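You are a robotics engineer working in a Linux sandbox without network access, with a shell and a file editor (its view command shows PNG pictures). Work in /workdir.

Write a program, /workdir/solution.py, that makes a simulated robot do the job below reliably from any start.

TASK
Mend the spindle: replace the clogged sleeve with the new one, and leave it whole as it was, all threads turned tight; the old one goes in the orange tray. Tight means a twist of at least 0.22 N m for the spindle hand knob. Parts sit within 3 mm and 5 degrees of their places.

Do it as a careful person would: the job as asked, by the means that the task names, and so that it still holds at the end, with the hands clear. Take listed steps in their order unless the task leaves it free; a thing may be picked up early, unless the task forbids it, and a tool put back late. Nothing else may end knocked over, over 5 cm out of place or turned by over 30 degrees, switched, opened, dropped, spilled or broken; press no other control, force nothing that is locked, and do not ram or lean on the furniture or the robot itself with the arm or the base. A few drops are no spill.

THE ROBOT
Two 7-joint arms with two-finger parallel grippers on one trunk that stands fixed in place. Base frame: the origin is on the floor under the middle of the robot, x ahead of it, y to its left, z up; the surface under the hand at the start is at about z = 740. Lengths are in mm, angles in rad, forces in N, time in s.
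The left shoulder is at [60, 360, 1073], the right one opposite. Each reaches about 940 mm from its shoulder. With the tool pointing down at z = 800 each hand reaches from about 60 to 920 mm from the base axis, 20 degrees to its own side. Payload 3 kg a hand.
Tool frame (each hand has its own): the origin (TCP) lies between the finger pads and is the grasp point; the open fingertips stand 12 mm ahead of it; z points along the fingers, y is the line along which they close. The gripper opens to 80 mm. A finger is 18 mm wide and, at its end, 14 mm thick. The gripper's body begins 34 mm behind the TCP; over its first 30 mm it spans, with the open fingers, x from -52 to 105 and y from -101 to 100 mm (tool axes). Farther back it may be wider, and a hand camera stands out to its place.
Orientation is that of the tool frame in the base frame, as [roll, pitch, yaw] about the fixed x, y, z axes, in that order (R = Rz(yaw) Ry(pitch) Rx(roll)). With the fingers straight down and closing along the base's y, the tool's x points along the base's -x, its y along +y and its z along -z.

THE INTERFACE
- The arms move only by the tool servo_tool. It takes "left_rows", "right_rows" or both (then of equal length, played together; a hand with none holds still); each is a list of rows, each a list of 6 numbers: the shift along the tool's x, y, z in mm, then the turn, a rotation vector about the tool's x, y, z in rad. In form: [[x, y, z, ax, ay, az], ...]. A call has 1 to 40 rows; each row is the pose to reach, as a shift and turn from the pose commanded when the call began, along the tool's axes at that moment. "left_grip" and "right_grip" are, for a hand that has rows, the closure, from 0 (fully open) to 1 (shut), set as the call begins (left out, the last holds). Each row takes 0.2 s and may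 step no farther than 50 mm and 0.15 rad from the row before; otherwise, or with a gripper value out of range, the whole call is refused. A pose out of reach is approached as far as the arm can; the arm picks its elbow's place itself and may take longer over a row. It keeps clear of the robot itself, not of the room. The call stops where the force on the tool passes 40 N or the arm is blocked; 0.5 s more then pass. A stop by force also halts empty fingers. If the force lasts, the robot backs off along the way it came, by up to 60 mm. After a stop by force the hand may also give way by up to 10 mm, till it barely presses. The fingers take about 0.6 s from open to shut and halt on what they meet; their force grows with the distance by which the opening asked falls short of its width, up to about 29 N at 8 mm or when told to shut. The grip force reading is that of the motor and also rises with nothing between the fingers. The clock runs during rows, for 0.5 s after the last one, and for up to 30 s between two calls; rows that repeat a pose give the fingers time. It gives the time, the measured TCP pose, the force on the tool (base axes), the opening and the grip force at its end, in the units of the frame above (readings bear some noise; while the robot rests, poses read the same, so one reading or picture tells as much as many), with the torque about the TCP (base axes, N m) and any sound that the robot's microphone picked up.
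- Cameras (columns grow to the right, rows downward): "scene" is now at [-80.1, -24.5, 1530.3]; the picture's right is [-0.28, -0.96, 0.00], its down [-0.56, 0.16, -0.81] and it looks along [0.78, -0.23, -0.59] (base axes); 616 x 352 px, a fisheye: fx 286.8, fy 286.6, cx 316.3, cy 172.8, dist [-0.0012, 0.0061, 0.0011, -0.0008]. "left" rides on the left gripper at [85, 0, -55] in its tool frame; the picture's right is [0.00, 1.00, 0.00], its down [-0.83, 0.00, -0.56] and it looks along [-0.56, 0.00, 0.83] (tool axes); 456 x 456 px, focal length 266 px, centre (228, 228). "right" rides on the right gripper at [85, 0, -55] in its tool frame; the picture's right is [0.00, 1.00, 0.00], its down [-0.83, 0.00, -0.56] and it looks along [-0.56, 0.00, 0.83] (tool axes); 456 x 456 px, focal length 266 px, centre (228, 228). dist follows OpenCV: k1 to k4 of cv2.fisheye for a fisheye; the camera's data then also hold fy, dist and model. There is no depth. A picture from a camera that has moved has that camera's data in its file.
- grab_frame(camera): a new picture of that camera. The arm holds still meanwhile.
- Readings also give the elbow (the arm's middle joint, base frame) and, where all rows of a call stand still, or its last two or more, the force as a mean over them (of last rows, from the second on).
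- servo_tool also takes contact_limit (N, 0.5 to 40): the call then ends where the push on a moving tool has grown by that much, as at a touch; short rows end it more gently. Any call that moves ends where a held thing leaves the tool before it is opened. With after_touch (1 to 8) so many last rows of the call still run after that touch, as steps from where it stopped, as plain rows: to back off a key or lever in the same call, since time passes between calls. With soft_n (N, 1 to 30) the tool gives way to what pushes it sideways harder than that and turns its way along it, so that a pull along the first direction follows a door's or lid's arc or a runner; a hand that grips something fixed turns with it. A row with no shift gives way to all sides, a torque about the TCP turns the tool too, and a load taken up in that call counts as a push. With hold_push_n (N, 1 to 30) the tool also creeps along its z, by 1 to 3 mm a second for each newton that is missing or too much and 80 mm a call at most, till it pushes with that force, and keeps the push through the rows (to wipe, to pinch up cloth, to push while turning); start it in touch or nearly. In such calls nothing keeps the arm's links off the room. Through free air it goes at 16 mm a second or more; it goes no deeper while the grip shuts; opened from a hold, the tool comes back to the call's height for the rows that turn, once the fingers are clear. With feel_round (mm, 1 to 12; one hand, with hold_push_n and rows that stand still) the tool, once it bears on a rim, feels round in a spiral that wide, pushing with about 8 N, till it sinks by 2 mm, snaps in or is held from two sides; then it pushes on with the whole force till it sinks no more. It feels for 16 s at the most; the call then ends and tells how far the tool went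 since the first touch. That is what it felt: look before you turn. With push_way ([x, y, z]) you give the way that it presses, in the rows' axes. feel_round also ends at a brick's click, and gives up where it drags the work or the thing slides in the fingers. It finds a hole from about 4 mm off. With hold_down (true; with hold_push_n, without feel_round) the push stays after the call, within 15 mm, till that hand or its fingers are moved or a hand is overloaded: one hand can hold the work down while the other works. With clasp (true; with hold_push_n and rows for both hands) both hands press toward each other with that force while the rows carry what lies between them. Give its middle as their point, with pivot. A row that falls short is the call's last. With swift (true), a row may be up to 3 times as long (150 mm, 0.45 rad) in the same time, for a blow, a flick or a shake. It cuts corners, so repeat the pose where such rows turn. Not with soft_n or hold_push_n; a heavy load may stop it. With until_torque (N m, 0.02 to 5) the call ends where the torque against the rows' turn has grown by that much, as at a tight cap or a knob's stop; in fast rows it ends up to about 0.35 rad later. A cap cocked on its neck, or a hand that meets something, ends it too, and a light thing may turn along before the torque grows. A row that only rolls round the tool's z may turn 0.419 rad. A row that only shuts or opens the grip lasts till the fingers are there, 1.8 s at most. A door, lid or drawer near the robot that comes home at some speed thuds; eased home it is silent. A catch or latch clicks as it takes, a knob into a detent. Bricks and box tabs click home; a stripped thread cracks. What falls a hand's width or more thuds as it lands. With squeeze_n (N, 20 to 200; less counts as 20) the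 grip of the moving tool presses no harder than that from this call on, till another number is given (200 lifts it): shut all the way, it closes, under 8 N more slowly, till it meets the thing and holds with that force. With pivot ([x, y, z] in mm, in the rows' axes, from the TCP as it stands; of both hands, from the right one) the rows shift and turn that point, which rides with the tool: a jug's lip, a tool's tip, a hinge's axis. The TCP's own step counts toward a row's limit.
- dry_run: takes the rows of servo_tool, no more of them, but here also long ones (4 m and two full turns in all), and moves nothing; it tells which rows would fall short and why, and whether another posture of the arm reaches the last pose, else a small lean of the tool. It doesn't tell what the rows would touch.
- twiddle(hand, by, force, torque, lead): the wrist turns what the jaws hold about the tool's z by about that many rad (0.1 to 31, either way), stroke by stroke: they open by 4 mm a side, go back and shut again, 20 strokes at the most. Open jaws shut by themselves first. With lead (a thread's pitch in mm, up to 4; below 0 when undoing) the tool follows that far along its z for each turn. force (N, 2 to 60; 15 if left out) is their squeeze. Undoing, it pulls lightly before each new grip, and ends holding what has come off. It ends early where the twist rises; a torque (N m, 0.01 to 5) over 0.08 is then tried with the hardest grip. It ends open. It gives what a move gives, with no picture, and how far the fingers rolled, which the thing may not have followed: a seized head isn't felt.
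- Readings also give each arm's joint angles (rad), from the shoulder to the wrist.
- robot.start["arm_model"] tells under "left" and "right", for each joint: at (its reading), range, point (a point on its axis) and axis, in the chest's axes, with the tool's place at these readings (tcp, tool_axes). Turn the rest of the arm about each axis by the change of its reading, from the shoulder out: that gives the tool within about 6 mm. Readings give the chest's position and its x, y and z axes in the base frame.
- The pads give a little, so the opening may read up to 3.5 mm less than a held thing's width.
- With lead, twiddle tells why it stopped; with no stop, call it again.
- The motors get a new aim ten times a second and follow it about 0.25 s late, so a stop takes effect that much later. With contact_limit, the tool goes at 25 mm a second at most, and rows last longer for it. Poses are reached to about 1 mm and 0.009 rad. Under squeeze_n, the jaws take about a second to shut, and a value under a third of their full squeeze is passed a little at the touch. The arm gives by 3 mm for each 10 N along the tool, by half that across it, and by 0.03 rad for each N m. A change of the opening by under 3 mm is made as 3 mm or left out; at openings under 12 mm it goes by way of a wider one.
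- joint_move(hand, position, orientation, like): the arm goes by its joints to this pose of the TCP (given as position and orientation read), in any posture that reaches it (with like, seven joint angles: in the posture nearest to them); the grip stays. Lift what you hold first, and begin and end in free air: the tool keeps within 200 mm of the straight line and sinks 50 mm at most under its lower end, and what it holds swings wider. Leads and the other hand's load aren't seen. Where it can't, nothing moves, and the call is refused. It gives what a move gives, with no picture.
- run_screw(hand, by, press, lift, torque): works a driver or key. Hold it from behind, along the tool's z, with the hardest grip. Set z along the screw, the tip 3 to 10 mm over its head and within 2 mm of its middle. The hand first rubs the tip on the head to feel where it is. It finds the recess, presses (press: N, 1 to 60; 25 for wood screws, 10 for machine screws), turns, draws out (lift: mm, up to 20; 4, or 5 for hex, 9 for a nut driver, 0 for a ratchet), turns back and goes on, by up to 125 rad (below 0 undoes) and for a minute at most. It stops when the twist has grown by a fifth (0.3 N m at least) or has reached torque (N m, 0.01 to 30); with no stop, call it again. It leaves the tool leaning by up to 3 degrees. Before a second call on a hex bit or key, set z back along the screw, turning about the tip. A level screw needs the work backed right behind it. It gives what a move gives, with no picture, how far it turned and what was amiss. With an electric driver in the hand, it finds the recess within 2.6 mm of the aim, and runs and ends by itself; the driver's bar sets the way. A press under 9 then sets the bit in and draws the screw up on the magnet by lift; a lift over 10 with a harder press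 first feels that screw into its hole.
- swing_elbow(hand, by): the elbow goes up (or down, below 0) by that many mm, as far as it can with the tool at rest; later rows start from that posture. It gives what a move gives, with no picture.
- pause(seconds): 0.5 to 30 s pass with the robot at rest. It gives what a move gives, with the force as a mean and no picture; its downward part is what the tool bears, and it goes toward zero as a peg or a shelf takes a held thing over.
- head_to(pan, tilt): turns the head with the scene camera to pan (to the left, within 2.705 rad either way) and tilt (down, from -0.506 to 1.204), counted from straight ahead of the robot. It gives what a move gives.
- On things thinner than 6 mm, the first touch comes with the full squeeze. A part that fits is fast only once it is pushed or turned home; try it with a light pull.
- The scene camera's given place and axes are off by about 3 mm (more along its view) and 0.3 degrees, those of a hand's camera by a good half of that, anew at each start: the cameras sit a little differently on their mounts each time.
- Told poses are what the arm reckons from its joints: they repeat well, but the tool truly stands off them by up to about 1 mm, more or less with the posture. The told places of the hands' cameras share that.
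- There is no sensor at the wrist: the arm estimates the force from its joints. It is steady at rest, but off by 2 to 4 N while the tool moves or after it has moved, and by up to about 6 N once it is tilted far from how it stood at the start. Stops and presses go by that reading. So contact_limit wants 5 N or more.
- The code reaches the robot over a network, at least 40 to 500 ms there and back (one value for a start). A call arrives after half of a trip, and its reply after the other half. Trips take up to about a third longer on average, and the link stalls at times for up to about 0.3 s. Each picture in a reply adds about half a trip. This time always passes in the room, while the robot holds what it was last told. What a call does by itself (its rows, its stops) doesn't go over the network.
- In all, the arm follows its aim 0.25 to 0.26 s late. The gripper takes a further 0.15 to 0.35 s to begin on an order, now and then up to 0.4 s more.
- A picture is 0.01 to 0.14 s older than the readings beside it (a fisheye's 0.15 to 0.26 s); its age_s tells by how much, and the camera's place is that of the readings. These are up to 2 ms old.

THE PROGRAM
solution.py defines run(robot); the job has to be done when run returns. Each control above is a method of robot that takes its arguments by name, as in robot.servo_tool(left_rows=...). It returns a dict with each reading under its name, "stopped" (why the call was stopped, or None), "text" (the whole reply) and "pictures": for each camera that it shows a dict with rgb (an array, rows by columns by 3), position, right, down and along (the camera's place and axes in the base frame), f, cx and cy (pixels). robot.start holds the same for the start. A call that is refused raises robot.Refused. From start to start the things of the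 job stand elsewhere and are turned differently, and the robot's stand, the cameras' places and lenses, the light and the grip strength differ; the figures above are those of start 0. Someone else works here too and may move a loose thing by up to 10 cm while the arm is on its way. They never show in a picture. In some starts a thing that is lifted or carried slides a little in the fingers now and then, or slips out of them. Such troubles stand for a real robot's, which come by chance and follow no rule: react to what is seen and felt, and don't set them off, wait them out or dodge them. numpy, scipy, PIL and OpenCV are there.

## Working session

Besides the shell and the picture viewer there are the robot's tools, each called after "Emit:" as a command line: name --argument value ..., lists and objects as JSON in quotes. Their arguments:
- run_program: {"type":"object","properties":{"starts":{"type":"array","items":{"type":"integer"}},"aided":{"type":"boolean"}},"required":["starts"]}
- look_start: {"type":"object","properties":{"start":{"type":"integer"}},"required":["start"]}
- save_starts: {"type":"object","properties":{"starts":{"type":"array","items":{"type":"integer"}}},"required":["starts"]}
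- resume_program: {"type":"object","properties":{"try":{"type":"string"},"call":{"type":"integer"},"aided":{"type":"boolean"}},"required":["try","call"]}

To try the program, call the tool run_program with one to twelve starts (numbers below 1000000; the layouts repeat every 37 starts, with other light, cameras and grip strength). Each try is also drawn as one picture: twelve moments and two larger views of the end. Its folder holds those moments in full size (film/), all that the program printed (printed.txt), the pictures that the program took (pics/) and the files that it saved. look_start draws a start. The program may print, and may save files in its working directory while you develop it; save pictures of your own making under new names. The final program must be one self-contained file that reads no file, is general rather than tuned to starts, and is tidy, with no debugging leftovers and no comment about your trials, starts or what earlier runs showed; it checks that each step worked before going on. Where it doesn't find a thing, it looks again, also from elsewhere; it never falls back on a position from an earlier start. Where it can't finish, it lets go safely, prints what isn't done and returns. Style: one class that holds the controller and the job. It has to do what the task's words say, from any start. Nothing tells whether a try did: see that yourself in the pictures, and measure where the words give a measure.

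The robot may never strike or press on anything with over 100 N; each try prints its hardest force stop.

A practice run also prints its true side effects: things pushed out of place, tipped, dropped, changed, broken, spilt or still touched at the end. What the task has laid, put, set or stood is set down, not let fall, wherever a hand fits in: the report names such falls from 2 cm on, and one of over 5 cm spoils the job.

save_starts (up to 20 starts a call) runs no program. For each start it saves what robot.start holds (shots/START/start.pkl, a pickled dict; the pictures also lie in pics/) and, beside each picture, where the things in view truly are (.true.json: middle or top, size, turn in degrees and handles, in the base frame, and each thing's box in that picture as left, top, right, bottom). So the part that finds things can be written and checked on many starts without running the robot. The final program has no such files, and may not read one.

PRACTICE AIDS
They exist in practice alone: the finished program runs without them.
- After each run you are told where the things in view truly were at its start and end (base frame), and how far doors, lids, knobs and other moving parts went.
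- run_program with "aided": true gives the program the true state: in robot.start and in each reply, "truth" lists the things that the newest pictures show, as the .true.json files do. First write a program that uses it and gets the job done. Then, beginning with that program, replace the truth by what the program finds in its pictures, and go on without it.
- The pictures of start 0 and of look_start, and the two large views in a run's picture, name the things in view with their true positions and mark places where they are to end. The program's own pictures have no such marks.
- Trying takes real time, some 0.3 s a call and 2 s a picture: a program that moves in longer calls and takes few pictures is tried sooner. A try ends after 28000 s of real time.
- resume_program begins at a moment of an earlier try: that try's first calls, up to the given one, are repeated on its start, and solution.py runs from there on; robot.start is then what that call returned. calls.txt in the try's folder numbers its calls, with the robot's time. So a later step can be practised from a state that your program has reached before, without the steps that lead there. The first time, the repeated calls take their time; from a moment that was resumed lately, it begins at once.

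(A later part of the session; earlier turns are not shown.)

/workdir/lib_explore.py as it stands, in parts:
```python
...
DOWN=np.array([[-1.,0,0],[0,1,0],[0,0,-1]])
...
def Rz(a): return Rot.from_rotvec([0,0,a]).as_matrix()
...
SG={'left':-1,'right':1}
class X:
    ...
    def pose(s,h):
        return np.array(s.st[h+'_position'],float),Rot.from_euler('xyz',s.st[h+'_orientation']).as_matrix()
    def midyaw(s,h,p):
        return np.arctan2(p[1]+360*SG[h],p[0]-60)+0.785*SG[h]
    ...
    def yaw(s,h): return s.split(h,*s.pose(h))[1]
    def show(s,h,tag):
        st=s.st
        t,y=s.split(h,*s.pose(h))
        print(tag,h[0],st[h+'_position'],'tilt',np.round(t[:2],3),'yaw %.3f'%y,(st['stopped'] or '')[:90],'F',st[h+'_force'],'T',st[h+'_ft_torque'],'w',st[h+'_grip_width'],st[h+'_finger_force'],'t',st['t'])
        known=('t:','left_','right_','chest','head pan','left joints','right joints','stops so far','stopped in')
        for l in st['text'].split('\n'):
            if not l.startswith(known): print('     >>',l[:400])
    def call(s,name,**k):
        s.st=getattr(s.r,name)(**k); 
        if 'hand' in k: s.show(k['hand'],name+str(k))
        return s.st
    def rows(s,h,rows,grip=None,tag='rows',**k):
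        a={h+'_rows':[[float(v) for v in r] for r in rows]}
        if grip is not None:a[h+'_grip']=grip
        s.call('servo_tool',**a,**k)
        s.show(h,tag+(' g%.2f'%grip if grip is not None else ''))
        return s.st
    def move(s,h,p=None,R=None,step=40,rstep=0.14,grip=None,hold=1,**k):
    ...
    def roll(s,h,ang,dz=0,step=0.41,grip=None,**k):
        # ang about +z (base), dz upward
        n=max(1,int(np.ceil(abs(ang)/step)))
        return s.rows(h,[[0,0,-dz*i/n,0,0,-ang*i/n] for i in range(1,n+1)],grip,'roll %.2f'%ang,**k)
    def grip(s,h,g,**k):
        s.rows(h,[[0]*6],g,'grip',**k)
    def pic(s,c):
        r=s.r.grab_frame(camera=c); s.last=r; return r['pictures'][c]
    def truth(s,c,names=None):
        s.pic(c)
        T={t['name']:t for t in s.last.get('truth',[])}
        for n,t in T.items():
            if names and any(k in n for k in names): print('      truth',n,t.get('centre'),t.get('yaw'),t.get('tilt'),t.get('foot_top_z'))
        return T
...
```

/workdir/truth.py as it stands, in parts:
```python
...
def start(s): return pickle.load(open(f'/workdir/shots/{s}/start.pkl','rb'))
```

```bash
cd /workdir; d=$(ls -d runs/* | tail -1); echo $d; sed -n '/MARK/,$p' $d/printed.txt | python -c "
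import sys,re
t=sys.stdin.read()
t=re.sub(r'\n +truth sanding spindle stand \S+ \S+ \S+ (\S+) .*',r' stand \1',t)
t=re.sub(r'\n +truth spindle hand knob \S+ \S+ (\S+) (\S+) .*',r' knob \1 \2',t)
t=re.sub(r'tilt \[.*?\]','',t)
print(t)"
```

```text
runs/012_start2
MARK
step r [592.1, -48.5, 870.2]  yaw 2.233  F [-0.2, 0.7, -0.5] T [-0.18, -0.15, 0.25] w 36.7 30.1 t 524.7 stand -140.0 knob 863.0] 158.0
step r [592.1, -48.6, 870.1]  yaw 2.152  F [-0.6, 1.0, 0.4] T [-0.15, -0.37, 0.14] w 36.7 30.0 t 526.8 stand -140.0 knob 863.0] 154.0
step r [592.0, -48.6, 870.1]  yaw 2.086  F [-1.2, 1.8, 1.0] T [-0.3, -0.3, 0.08] w 36.7 30.1 t 528.8 stand -140.0 knob 863.0] 150.0
step r [592.0, -48.6, 870.1]  yaw 2.008  F [-0.3, 1.5, 1.2] T [-0.14, -0.29, 0.16] w 36.7 29.7 t 530.8 stand -140.0 knob 863.0] 145.0
step r [592.0, -48.6, 870.1]  yaw 1.935  F [0.4, 2.2, 1.0] T [-0.25, -0.26, 0.1] w 36.7 29.9 t 532.7 stand -140.0 knob 863.0] 141.0
step r [591.9, -48.6, 870.1]  yaw 1.859  F [-0.4, 1.4, 1.8] T [-0.28, -0.33, 0.1] w 36.7 29.4 t 534.8 stand -140.0 knob 863.0] 137.0
step r [591.9, -48.6, 870.0]  yaw 1.779  F [-0.2, 2.0, 2.0] T [-0.25, -0.14, 0.14] w 36.7 30.1 t 536.7 stand -140.0 knob 863.0] 132.0
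step r [591.9, -48.6, 870.0]  yaw 1.709  F [0.4, 0.9, 0.4] T [-0.22, -0.15, 0.11] w 36.7 30.4 t 538.7 stand -140.0 knob 863.0] 128.0
step r [591.8, -48.6, 870.0]  yaw 1.630  F [0.0, 2.4, 1.1] T [-0.35, -0.23, -0.02] w 36.7 30.4 t 541.4 stand -140.0 knob 863.0] 124.0
step r [591.8, -48.6, 870.0]  yaw 1.557  F [-2.0, 1.6, -0.7] T [-0.39, -0.26, 0.13] w 36.7 30.0 t 543.4 stand -140.0 knob 863.0] 119.0
step r [591.8, -48.6, 870.0]  yaw 1.484  F [-2.5, -0.4, -0.7] T [-0.31, -0.38, 0.19] w 36.7 30.1 t 545.3 stand -140.0 knob 863.0] 115.0
step r [591.8, -48.6, 869.9]  yaw 1.405  F [-2.3, 0.5, 0.0] T [-0.35, -0.3, -0.03] w 36.7 30.0 t 547.3 stand -140.0 knob 863.0] 111.0
step r [591.7, -48.6, 869.9]  yaw 1.332  F [-0.5, 1.5, -0.7] T [-0.24, -0.23, -0.01] w 36.7 29.7 t 549.3 stand -140.0 knob 863.0] 107.0
step r [591.7, -48.6, 869.9]  yaw 1.257  F [-3.5, -0.9, -0.1] T [-0.12, -0.31, 0.19] w 36.7 29.8 t 551.4 stand -140.0 knob 863.0] 102.0
step r [591.7, -48.6, 869.9]  yaw 1.180  F [-3.1, -2.0, 0.0] T [0.05, -0.16, 0.13] w 36.7 30.2 t 553.3 stand -140.0 knob 863.0] 98.0
step r [591.6, -48.6, 869.9]  yaw 1.112  F [-2.9, -0.5, 0.4] T [-0.2, -0.04, 0.26] w 36.7 29.4 t 555.4 stand -140.0 knob 863.0] 94.0
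step r [591.6, -48.6, 869.8]  yaw 1.035  F [-2.6, -1.5, -0.3] T [-0.14, -0.05, 0.27] w 36.7 29.9 t 557.4 stand -140.0 knob 863.0] 90.0
step r [591.6, -48.5, 869.8]  yaw 0.961  F [-2.8, 0.4, -1.5] T [-0.11, -0.16, 0.2] w 36.7 30.2 t 559.5 stand -140.0 knob 863.0] 85.0
step r [591.6, -48.5, 869.8]  yaw 0.884  F [-3.5, 3.2, -0.8] T [-0.35, -0.02, 0.02] w 36.7 29.9 t 561.5 stand -140.0 knob 863.0] 81.0
step r [591.6, -48.6, 869.7]  yaw 0.807  F [-2.4, 2.4, -0.3] T [-0.28, -0.02, 0.12] w 36.7 29.5 t 563.5 stand -140.0 knob 863.0] 77.0
step r [591.6, -48.6, 869.7]  yaw 0.732  F [-2.1, 2.6, -1.1] T [-0.26, -0.12, -0.03] w 36.7 29.8 t 565.5 stand -140.0 knob 863.0] 72.0
step r [591.6, -48.5, 869.6]  yaw 0.655  F [-1.0, 2.4, -0.5] T [-0.16, -0.02, 0.04] w 36.7 29.8 t 567.5 stand -140.0 knob 863.0] 68.0
step r [591.6, -48.5, 869.6]  yaw 0.585  F [-0.9, 1.3, -0.9] T [-0.19, 0.08, 0.22] w 36.7 29.5 t 569.5 stand -140.0 knob 863.0] 64.0
step r [591.6, -48.5, 869.6]  yaw 0.509  F [-1.4, 1.8, -0.8] T [0.04, 0.19, 0.14] w 36.7 29.7 t 571.5 stand -140.0 knob 863.0] 60.0
step r [591.5, -48.5, 869.6]  yaw 0.430  F [-1.3, 0.8, -1.4] T [0.0, 0.02, 0.17] w 36.7 30.1 t 573.5 stand -140.0 knob 863.0] 55.0
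step r [591.5, -48.4, 869.6]  yaw 0.358  F [-1.3, 2.8, -0.8] T [-0.13, 0.08, 0.07] w 36.7 29.8 t 575.6 stand -140.0 knob 863.0] 51.0
step r [591.5, -48.4, 869.5]  yaw 0.283  F [-2.6, 1.9, -0.4] T [0.07, -0.09, 0.14] w 36.7 30.5 t 577.6 stand -140.0 knob 863.0] 47.0
step r [591.5, -48.4, 869.5]  yaw 0.206  F [-1.3, 1.3, -1.1] T [0.12, 0.05, 0.29] w 36.7 29.6 t 579.6 stand -140.0 knob 863.0] 42.0
step r [591.5, -48.3, 869.5]  yaw 0.133  F [-2.3, 1.9, -0.4] T [0.2, -0.1, 0.19] w 36.7 29.8 t 581.6 stand -140.0 knob 863.0] 38.0
step r [591.5, -48.3, 869.5]  yaw 0.054  F [-2.0, 0.4, -0.2] T [0.15, -0.18, 0.17] w 36.7 29.3 t 583.6 stand -140.0 knob 863.0] 34.0
step r [591.5, -48.3, 869.5]  yaw -0.021  F [-1.4, 1.5, -0.2] T [-0.06, -0.06, 0.2] w 36.7 29.7 t 585.5 stand -140.0 knob 863.0] 29.0
step r [591.5, -48.2, 869.5]  yaw -0.096  F [-1.7, 0.9, -0.8] T [-0.18, 0.0, 0.21] w 36.7 29.6 t 587.5 stand -140.0 knob 863.0] 25.0
step r [591.5, -48.2, 869.4]  yaw -0.168  F [-0.9, 1.0, -0.7] T [-0.2, 0.16, 0.29] w 36.7 29.5 t 589.5 stand -140.0 knob 863.0] 21.0
step r [591.5, -48.2, 869.4]  yaw -0.243  F [-3.3, 0.7, -0.8] T [0.02, -0.13, 0.21] w 36.7 29.5 t 591.5 stand -140.0 knob 863.0] 17.0
step r [591.7, -47.7, 869.3]  yaw -0.315  F [-1.6, 1.6, -2.5] T [-0.12, 0.5, 0.38] w 36.7 30.2 t 593.5 stand -140.0 knob 863.0] 12.0
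step r [592.2, -47.7, 869.5]  yaw -0.395  F [-4.1, 3.9, -1.2] T [-0.48, -0.01, -0.12] w 36.7 30.1 t 595.5 stand -142.0 knob 863.0] 8.0
step r [593.1, -48.3, 869.6]  yaw -0.466  F [1.7, 5.2, -4.1] T [-0.43, 0.35, 0.37] w 36.7 30.0 t 597.4 stand -143.0 knob 863.0] 4.0
step r [593.1, -48.5, 869.7]  yaw -0.538  F [-1.1, -0.4, -4.4] T [0.17, -0.54, -0.03] w 36.7 29.7 t 599.4 stand -144.0 knob 863.0] 0.0
step r [593.0, -48.7, 869.8]  yaw -0.611  F [-5.3, 0.5, -0.2] T [-0.28, -0.52, 0.33] w 36.7 30.8 t 601.4 stand -146.0 knob 863.0] -4.0
step r [592.9, -48.6, 869.9]  yaw -0.688  F [-3.5, -0.6, 0.2] T [-0.14, -0.23, 0.57] w 36.7 30.5 t 603.3 stand -148.0 knob 863.0] -9.0
step r [592.7, -48.6, 870.1]  yaw -0.758  F [0.4, 1.6, 0.3] T [-0.27, 0.46, 0.41] w 36.7 29.9 t 605.3 stand -151.0 knob 863.0] -12.0
step r [592.7, -48.5, 870.1]  yaw -0.831  F [0.4, 1.4, 0.2] T [0.0, -0.59, 0.56] w 36.7 30.0 t 607.3 stand -153.0 knob 863.0] -16.0
step r [592.6, -48.4, 870.2]  yaw -0.906  F [3.9, 1.6, 1.5] T [-0.3, 0.63, 0.53] w 36.7 30.1 t 609.3 stand -156.0 knob 863.0] -21.0
step r [592.6, -48.4, 870.4]  yaw -0.986  F [-4.7, -0.6, 2.2] T [-0.09, -0.21, 0.68] w 36.7 30.4 t 611.2 stand -160.0 knob 863.0] -25.0
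step r [592.7, -48.4, 870.6]  yaw -1.060  F [-2.6, -1.9, 2.3] T [-0.18, 0.0, 0.66] w 36.7 29.8 t 613.4 stand -164.0 knob 863.0] -29.0
step r [592.7, -48.3, 870.8]  yaw -1.130  F [0.9, 1.9, -0.4] T [-0.26, -0.51, 0.66] w 37.1 29.5 t 615.3 stand -167.0 knob 863.0] -33.0
```

```bash
cd /workdir; cat lib_explore.py > solution.py; cat >> solution.py <<'E'
def run(robot):
    x=X(robot)
    cx,cy=592,-48; h='right'; o='left'
    print('MARK')
    x.grip(h,0.3); y=x.yaw(h)
    x.move(h,[cx,cy,870],Rz(y+np.pi/3)@DOWN); x.grip(h,1)
    x.rows(h,[[0,0,2,0,0,0],[0,0,4.5,0,0,0]]+[[0,0,4.5,0,0,0]]*2,tag='press')
    x.roll(h,-3.3,-0.6,step=0.09,until_torque=0.5); x.truth(h,['knob','stand'])
    x.call('pause',seconds=0.6); x.show(h,'pause')
    x.call('pause',seconds=0.6); x.show(h,'pause')
    for i in range(16):
        x.rows(h,[[0,0,0.0,0,0,0.04]]*3,tag='step'); x.truth(h,['knob','stand'])
    x.grip(h,0.3); x.truth(h,['knob','stand'])
E
```

```text
(no output)
```

Emit:
resume_program --try "runs/011_start2" --call 357 --aided true

```text
start 2: the program ran to its end; ended at 579 s after 42 calls; force stops 0; side effects: none; picture: runs/013_start2/film.png
truly, at the start (base frame, mm): sanding spindle stand middle [592.0, -48.0, 800.0], turned -140.0 degrees; new sleeve middle [674.0, 287.0, 773.0], turned 124.0 degrees; top flange middle [592.0, -48.0, 827.0], turned -140.0 degrees; brass spacing collar middle [592.0, -48.0, 842.0], turned -140.0 degrees; spindle hand knob middle [592.0, -48.0, 863.0], turned -140.0 degrees; clogged sleeve middle [592.0, -48.0, 791.0], turned -140.0 degrees; scrap tray top [604.0, -359.0, 744.0], turned -75.0 degrees; orange tray middle [604.0, -359.0, 757.0], turned -75.0 degrees; sleeve board middle [600.0, 240.0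, 745.0], turned -90.0 degrees
truly, at the end (base frame, mm): sanding spindle stand middle [592.0, -49.0, 800.0], turned -151.0 degrees; new sleeve middle [674.0, 287.0, 773.0], turned 124.0 degrees; top flange middle [592.0, -49.0, 827.0], turned -153.0 degrees; brass spacing collar middle [592.0, -49.0, 842.0], turned -149.0 degrees; spindle hand knob middle [592.0, -49.0, 863.0], turned -19.0 degrees; clogged sleeve middle [592.0, -49.0, 791.0], turned -152.0 degrees; scrap tray top [604.0, -359.0, 744.0], turned -75.0 degrees; spindle leaflet middle [833.0, -135.0, 873.0], turned -87.0 degrees; sleeve board middle [600.0, 240.0, 745.0], turned -90.0 degrees; orange tray middle [604.0, -359.0, 757.0], turned -75.0 degrees
 876.0]
step r [591.3, -48.4, 869.2] tilt [-0.001 -0.002] yaw 0.452  F [1.9, -0.2, 1.6] T [-0.54, -0.02, 0.35] w 36.7 30.1 t 562.4
      truth sanding spindle stand [592.0, -48.0, 800.0] -141.0 0 [740.0, 860.0]
      truth spindle hand knob [592.0, -48.0, 863.0] -3.0 0 [849.0, 876.0]
step r [591.3, -48.5, 869.1] tilt [-0.003 -0.003] yaw 0.409  F [0.8, -1.1, 1.3] T [0.44, 0.1, 0.72] w 36.7 30.4 t 564.3
      truth sanding spindle stand [592.0, -48.0, 800.0] -141.0 0 [740.0, 860.0]
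      truth spindle hand knob [592.0, -48.0, 863.0] -6.0 0 [849.0, 876.0]
step r [591.2, -48.7, 869.1] tilt [-0.001 -0.002] yaw 0.371  F [1.0, 1.1, 2.7] T [-0.76, 0.24, 0.5] w 36.7 29.6 t 566.3
      truth sanding spindle stand [592.0, -49.0, 800.0] -142.0 0 [740.0, 860.0]
      truth spindle hand knob [592.0, -49.0, 863.0] -8.0 0 [849.0, 876.0]
step r [591.0, -48.8, 869.1] tilt [-0.001 -0.002] yaw 0.328  F [4.6, 1.7, 1.3] T [-0.33, 0.51, 0.68] w 36.7 29.4 t 568.2
      truth sanding spindle stand [592.0, -49.0, 800.0] -144.0 0 [740.0, 860.0]
      truth spindle hand knob [592.0, -49.0, 863.0] -10.0 0 [849.0, 876.0]
step r [591.3, -48.6, 869.1] tilt [-0.002  0.001] yaw 0.292  F [-1.3, 1.0, 1.9] T [-0.89, 0.4, 0.54] w 36.7 30.5 t 570.2
      truth sanding spindle stand [592.0, -49.0, 800.0] -146.0 0 [740.0, 860.0]
      truth spindle hand knob [592.0, -49.0, 863.0] -12.0 0 [849.0, 876.0]
step r [591.5, -48.8, 869.1] tilt [-0.002  0.002] yaw 0.245  F [-0.8, -1.4, -0.3] T [0.44, -0.21, 0.55] w 37.1 30.1 t 572.2
      truth sanding spindle stand [592.0, -49.0, 800.0] -148.0 0 [740.0, 860.0]
      truth spindle hand knob [592.0, -49.0, 863.0] -15.0 0 [849.0, 876.0]
step r [591.3, -48.8, 869.0] tilt [0.    0.002] yaw 0.217  F [-1.2, -1.7, 0.0] T [0.15, -0.27, 0.61] w 36.7 29.8 t 574.2
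      truth sanding spindle stand [592.0, -49.0, 800.0] -149.0 0 [740.0, 860.0]
      truth spindle hand knob [592.0, -49.0, 863.0] -16.0 0 [849.0, 876.0]
step r [591.0, -49.0, 869.0] tilt [-0.     0.003] yaw 0.172  F [-0.2, -0.1, 0.7] T [0.33, -0.19, 0.35] w 36.7 29.9 t 576.3
      truth sanding spindle stand [592.0, -49.0, 800.0] -151.0 0 [740.0, 860.0]
      truth spindle hand knob [592.0, -49.0, 863.0] -19.0 0 [849.0, 876.0]
grip g0.30 r [591.6, -48.5, 869.3] tilt [-0.     0.004] yaw 0.152  F [1.5, 3.3, 0.1] T [-0.29, 0.08, -0.03] w 55.8 0.0 t 578.3
      truth sanding spindle stand [592.0, -49.0, 800.0] -151.0 0 [740.0, 860.0]
      truth spindle hand knob [592.0, -49.0, 863.0] -19.0 0 [849.0, 876.0]
```

```bash
cd /workdir; d=$(ls -d runs/* | tail -1); echo $d; sed -n '/MARK/,$p' $d/printed.txt | python -c "
import sys,re
t=sys.stdin.read()
t=re.sub(r'\n +truth sanding spindle stand \S+ \S+ \S+ (\S+) .*',r' stand \1',t)
t=re.sub(r'\n +truth spindle hand knob \S+ \S+ (\S+) (\S+) .*',r' knob \1 \2',t)
t=re.sub(r'tilt \[.*?\]','',t)
print(t)"
```

```text
runs/013_start2
MARK
grip g0.30 r [592.4, -48.5, 870.1]  yaw 2.304  F [0.6, -0.9, 1.0] T [0.1, 0.05, 0.11] w 55.8 0.0 t 524.7
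move [592. -48. 870.] r [592.5, -48.1, 870.0]  yaw 3.353  F [-0.6, 1.8, 1.4] T [-0.4, -0.17, -0.08] w 55.8 0.1 t 527.4
grip g1.00 r [592.4, -48.0, 869.9]  yaw 3.353  F [-0.4, 1.8, 1.5] T [-0.37, -0.16, -0.08] w 36.7 30.1 t 529.4
press r [592.4, -48.0, 869.9]  yaw 3.353  F [-3.1, -0.4, 10.2] T [-0.4, -0.11, -0.08] w 36.7 30.2 t 531.0
roll -3.30 r [591.5, -48.6, 869.3]  yaw 0.787 stopped in row 30 (right hand): the torque grew by the amount asked; the commanded pose is F [0.7, 0.2, 1.5] T [-0.26, 0.17, 0.25] w 36.7 29.6 t 541.8 stand -140.0 knob 863.0] 15.0
pause r [591.5, -48.6, 869.3]  yaw 0.793  F [2.6, 1.9, 0.3] T [-0.2, 0.35, 0.43] w 36.7 29.7 t 543.7
pause r [591.5, -48.6, 869.3]  yaw 0.793  F [3.0, 2.3, 0.3] T [-0.01, 0.0, 0.32] w 36.7 29.9 t 545.2
step r [591.5, -48.5, 869.3]  yaw 0.761  F [0.3, 1.3, 0.4] T [0.06, -0.34, 0.26] w 36.7 29.7 t 546.6 stand -140.0 knob 863.0] 14.0
step r [591.5, -48.5, 869.2]  yaw 0.718  F [1.9, 2.6, 0.0] T [0.02, -0.03, 0.55] w 36.7 29.6 t 548.6 stand -140.0 knob 863.0] 11.0
step r [591.5, -48.5, 869.2]  yaw 0.678  F [3.7, 2.1, 0.4] T [0.01, 0.08, 0.6] w 36.7 30.1 t 550.6 stand -140.0 knob 863.0] 9.0
step r [591.4, -48.5, 869.2]  yaw 0.641  F [1.1, 0.3, 0.0] T [-0.21, -0.14, 0.46] w 36.7 29.9 t 552.5 stand -140.0 knob 863.0] 7.0
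step r [591.4, -48.5, 869.2]  yaw 0.606  F [2.6, 1.9, -0.4] T [-0.09, 0.16, 0.57] w 36.7 30.5 t 554.5 stand -140.0 knob 863.0] 5.0
step r [591.4, -48.5, 869.2]  yaw 0.564  F [0.6, 1.4, -0.3] T [0.09, 0.22, 0.69] w 36.7 30.1 t 556.5 stand -140.0 knob 863.0] 3.0
step r [591.4, -48.5, 869.2]  yaw 0.529  F [0.0, 1.0, 0.3] T [-0.27, 0.0, 0.85] w 36.7 29.7 t 558.4 stand -140.0 knob 863.0] 1.0
step r [591.4, -48.5, 869.2]  yaw 0.493  F [1.3, 0.7, 0.6] T [-0.59, -0.11, 0.56] w 36.7 30.1 t 560.5 stand -140.0 knob 863.0] -1.0
step r [591.3, -48.4, 869.2]  yaw 0.452  F [1.9, -0.2, 1.6] T [-0.54, -0.02, 0.35] w 36.7 30.1 t 562.4 stand -141.0 knob 863.0] -3.0
step r [591.3, -48.5, 869.1]  yaw 0.409  F [0.8, -1.1, 1.3] T [0.44, 0.1, 0.72] w 36.7 30.4 t 564.3 stand -141.0 knob 863.0] -6.0
step r [591.2, -48.7, 869.1]  yaw 0.371  F [1.0, 1.1, 2.7] T [-0.76, 0.24, 0.5] w 36.7 29.6 t 566.3 stand -142.0 knob 863.0] -8.0
step r [591.0, -48.8, 869.1]  yaw 0.328  F [4.6, 1.7, 1.3] T [-0.33, 0.51, 0.68] w 36.7 29.4 t 568.2 stand -144.0 knob 863.0] -10.0
step r [591.3, -48.6, 869.1]  yaw 0.292  F [-1.3, 1.0, 1.9] T [-0.89, 0.4, 0.54] w 36.7 30.5 t 570.2 stand -146.0 knob 863.0] -12.0
step r [591.5, -48.8, 869.1]  yaw 0.245  F [-0.8, -1.4, -0.3] T [0.44, -0.21, 0.55] w 37.1 30.1 t 572.2 stand -148.0 knob 863.0] -15.0
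step r [591.3, -48.8, 869.0]  yaw 0.217  F [-1.2, -1.7, 0.0] T [0.15, -0.27, 0.61] w 36.7 29.8 t 574.2 stand -149.0 knob 863.0] -16.0
step r [591.0, -49.0, 869.0]  yaw 0.172  F [-0.2, -0.1, 0.7] T [0.33, -0.19, 0.35] w 36.7 29.9 t 576.3 stand -151.0 knob 863.0] -19.0
grip g0.30 r [591.6, -48.5, 869.3]  yaw 0.152  F [1.5, 3.3, 0.1] T [-0.29, 0.08, -0.03] w 55.8 0.0 t 578.3 stand -151.0 knob 863.0] -19.0
```

```bash
cd /workdir; grep -E "move \[59[0-9]\.?[0-9]? +-4[0-9.]+ +8[78]" runs/010_start2/printed.txt | cut -c1-100 | head -30; cat lib_explore.py > solution.py; cat >> solution.py <<'E'
import json
def run(robot):
    x=X(robot)
    T={t['name']:t for t in robot.start['truth']}
    log=[]
    def shot(c,tag):
        p=x.pic(c); tr={t['name']:t for t in x.last['truth']}
        for n,t in tr.items():
            if n in T and 'centre' in t and np.linalg.norm(np.array(t['centre'])-T[n]['centre'])>2: print('MOVED',n,T[n]['centre'],t['centre'],t.get('tilt'))
        T.update(tr)
        log.append(dict(tag=tag,cam=c,pic=p,truth=dict(T),pose=x.pose(c) if c!='scene' else None))
    def both(P,Y):
        rows={}
        ns=[]
        for h in P:
            p0,R0=x.pose(h); ns.append(max(np.linalg.norm(P[h]-p0)/45,abs(Y[h]-x.yaw(h))/0.14))
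        n=int(np.ceil(max(ns)))
        for h in P:
            p0,R0=x.pose(h); y0=x.yaw(h)
            rows[h+'_rows']=[[float(v) for v in list(R0.T@(P[h]-p0)*i/n)+[0,0,-(Y[h]-y0)*i/n]] for i in range(1,n+1)]
        x.call('servo_tool',**rows)
        for h in P: x.show(h,'both')
    H=('left','right')
    both({h:np.array([560,-280*SG[h],1120.]) for h in H},{h:0 for h in H})
    for h in H: shot(h,'A')
    both({h:np.array([680,-280*SG[h],1120.]) for h in H},{h:np.pi*SG[h] for h in H})
    for h in H: shot(h,'B')
    both({h:np.array([400,-540*SG[h],1120.]) for h in H},{h:0 for h in H})
    x.call('head_to',pan=0,tilt=0.85); shot('scene','S')
    c=np.array(T['sanding spindle stand']['centre'])
    h='left' if c[1]>0 else 'right'
    try:
        x.rows(h,[[-20,0,0,0,0,0.4],[-40,0,0,0,0,0.8]],tag='mixed')
    except Exception as e: print('refused',e)
    x.move(h,[c[0]-30,c[1],1080],DOWN)
    p0,R0=x.pose(h)
    r=robot.dry_run(**{h+'_rows':[list(R0.T@(np.array([c[0],c[1],z])-p0))+[0,0,0] for z in (1000,930,870,828)]}); print(r['text']); print(r.keys())
    m=x.midyaw(h,c)
    x.move(h,[c[0],c[1],935],Rz(m-0.785*SG[h])@DOWN); print(x.st[h+'_joint angles'],x.st[h+'_elbow']); shot(h,'stand')
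    for y in (m-2.4,m-0.8,m+0.8,m+2.4):
        x.roll(h,y-x.yaw(h)); shot(h,'stand')
    x.move(h,[c[0],c[1],892]); shot(h,'stand'); print(x.st[h+'_joint angles'],x.st[h+'_elbow'])
    x.roll(h,-3.14); shot(h,'stand')
    for k in range(3): x.move(h,[c[0],c[1],871])
    shot(h,'stand'); print(x.st[h+'_joint angles'],x.st[h+'_elbow'])
    x.move(h,[c[0],c[1],930]); x.move(h,[c[0]-30,c[1],1080],DOWN); x.move(h,[400,-540*SG[h],1120.],DOWN)
    for n,tag in (('new sleeve','new'),('orange tray','tray')):
        c=np.array(T[n]['centre']); h='left' if c[1]>0 else 'right'
        x.move(h,[c[0],c[1],1080],DOWN); shot(h,tag)
        x.move(h,[c[0],c[1],900],DOWN); shot(h,tag)
        if tag=='new':
            x.roll(h,1.57*SG[h]); shot(h,tag)
        x.move(h,[c[0],c[1],1080]); x.move(h,[400,-540*SG[h],1120.],DOWN)
    pickle.dump(log,open('log.pkl','wb'))
E
```

```text
move [592. -48. 886.] r [591.9, -47.8, 885.4] tilt [ 0.004 -0.   ] yaw -0.004  F [0.9, 1.7, 1.3] T [
move [592. -48. 886.] r [591.7, -47.9, 886.6] tilt [ 0.004 -0.   ] yaw -0.004  F [0.6, 1.4, 0.8] T [
move [592. -48. 886.] r [591.9, -47.8, 885.4] tilt [-0.005  0.001] yaw 0.006  F [0.3, 1.4, 0.6] T [-
move [595.3 -47.2 882. ] r [596.1, -47.4, 881.1] tilt [-0.002  0.   ] yaw -0.001  F [1.7, 1.7, 0.3] 
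move [595.3 -47.2 882. ] r [595.1, -47.1, 882.8] tilt [-0.002  0.   ] yaw -0.001  F [2.1, 2.2, 0.1] 
move [595.3 -47.2 882. ] r [595.0, -47.4, 882.1] tilt [ 0.007 -0.001] yaw 0.001  F [2.1, 2.7, 0.0] T
move [595.3 -47.2 885. ] r [595.0, -46.9, 884.7] tilt [-0.002 -0.   ] yaw 0.001  F [1.8, 1.9, -1.2] 
move [594.3 -47.2 882. ] r [594.9, -47.9, 882.7] tilt [-0.002 -0.   ] yaw 0.001  F [0.9, 1.7, 0.2] T
move [594.3 -47.2 882. ] r [593.9, -46.7, 881.9] tilt [-0.002 -0.   ] yaw 0.001  F [1.7, 1.0, 0.5] T
move [594.3 -47.2 882. ] r [593.9, -46.7, 881.8] tilt [-0.002 -0.   ] yaw 0.001  F [1.6, 0.9, 0.5] T
move [594.3 -47.2 885. ] r [594.0, -47.3, 884.7] tilt [-0.002  0.   ] yaw -0.002  F [1.1, 2.4, -1.8]
move [593.5 -47.2 882. ] r [592.8, -46.8, 882.2] tilt [-0.002 -0.   ] yaw 0.001  F [2.3, 2.0, -0.8] 
move [593.5 -47.2 882. ] r [593.7, -47.1, 881.8] tilt [ 0.008 -0.002] yaw -0.001  F [1.9, 1.1, -0.3]
move [593.5 -47.2 885. ] r [593.0, -47.5, 884.3] tilt [-0.002  0.   ] yaw -0.002  F [1.9, 1.8, -1.9]
move [592.3 -47.2 882. ] r [591.9, -47.4, 882.9] tilt [-0.002  0.   ] yaw -0.002  F [3.0, 2.5, -0.3]
move [592.3 -47.2 882. ] r [592.7, -47.4, 882.0] tilt [ 0.007 -0.002] yaw 0.007  F [1.0, 2.9, -0.1] 
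move [592.3 -47.2 885. ] r [592.0, -46.6, 885.4] tilt [ 0. -0.] yaw -0.002  F [1.0, 1.8, 0.6] T [-0.
move [592.3 -47.2 882. ] r [592.0, -46.7, 881.2] tilt [-0.002  0.   ] yaw -0.002  F [1.6, 1.5, 2.7] 
move [592.3 -47.2 882. ] r [592.9, -47.7, 882.1] tilt [-0.002  0.   ] yaw -0.002  F [1.1, 2.0, 1.2] 
move [592.3 -47.2 882. ] r [591.7, -46.8, 882.3] tilt [-0.002  0.   ] yaw -0.002  F [2.0, 1.0, 0.4] 
move [591.1 -48.1 878. ] r [591.6, -48.3, 877.6] tilt [0.004 0.002] yaw -0.004  F [-0.4, 1.7, -1.0] 
move [591.1 -48.1 878. ] r [591.3, -48.1, 878.7] tilt [0.004 0.002] yaw -0.004  F [-0.2, 1.9, -1.6] 
move [591.1 -48.1 878. ] r [590.5, -48.4, 878.0] tilt [-0.004 -0.003] yaw 0.002  F [1.7, 2.1, -0.8] 
move [591.  -48.2 888. ] r [591.3, -48.6, 887.8] tilt [ 0.004 -0.001] yaw 4.065  F [1.7, 1.0, 1.7] T
move [591.  -48.2 888. ] r [590.3, -47.2, 887.7] tilt [ 0.004 -0.001] yaw 4.065  F [2.6, 0.3, 1.0] T
move [591.  -48.2 888. ] r [591.1, -48.6, 888.6] tilt [-0.006  0.   ] yaw 4.074  F [1.8, 1.8, -0.2] 
move [591.  -48.2 872. ] r [591.6, -48.6, 880.8] tilt [-0.004  0.001] yaw 4.065 stopped in row 7 (ri
move [592.  -48.  879.1] r [592.2, -48.0, 879.1] tilt [-0.002 -0.   ] yaw 3.800  F [-0.2, 2.4, -0.6]
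move [592. -48. 878.] r [591.8, -48.3, 878.5] tilt [ 0.001 -0.002] yaw 3.791  F [1.7, 2.3, 0.1] T [-
```

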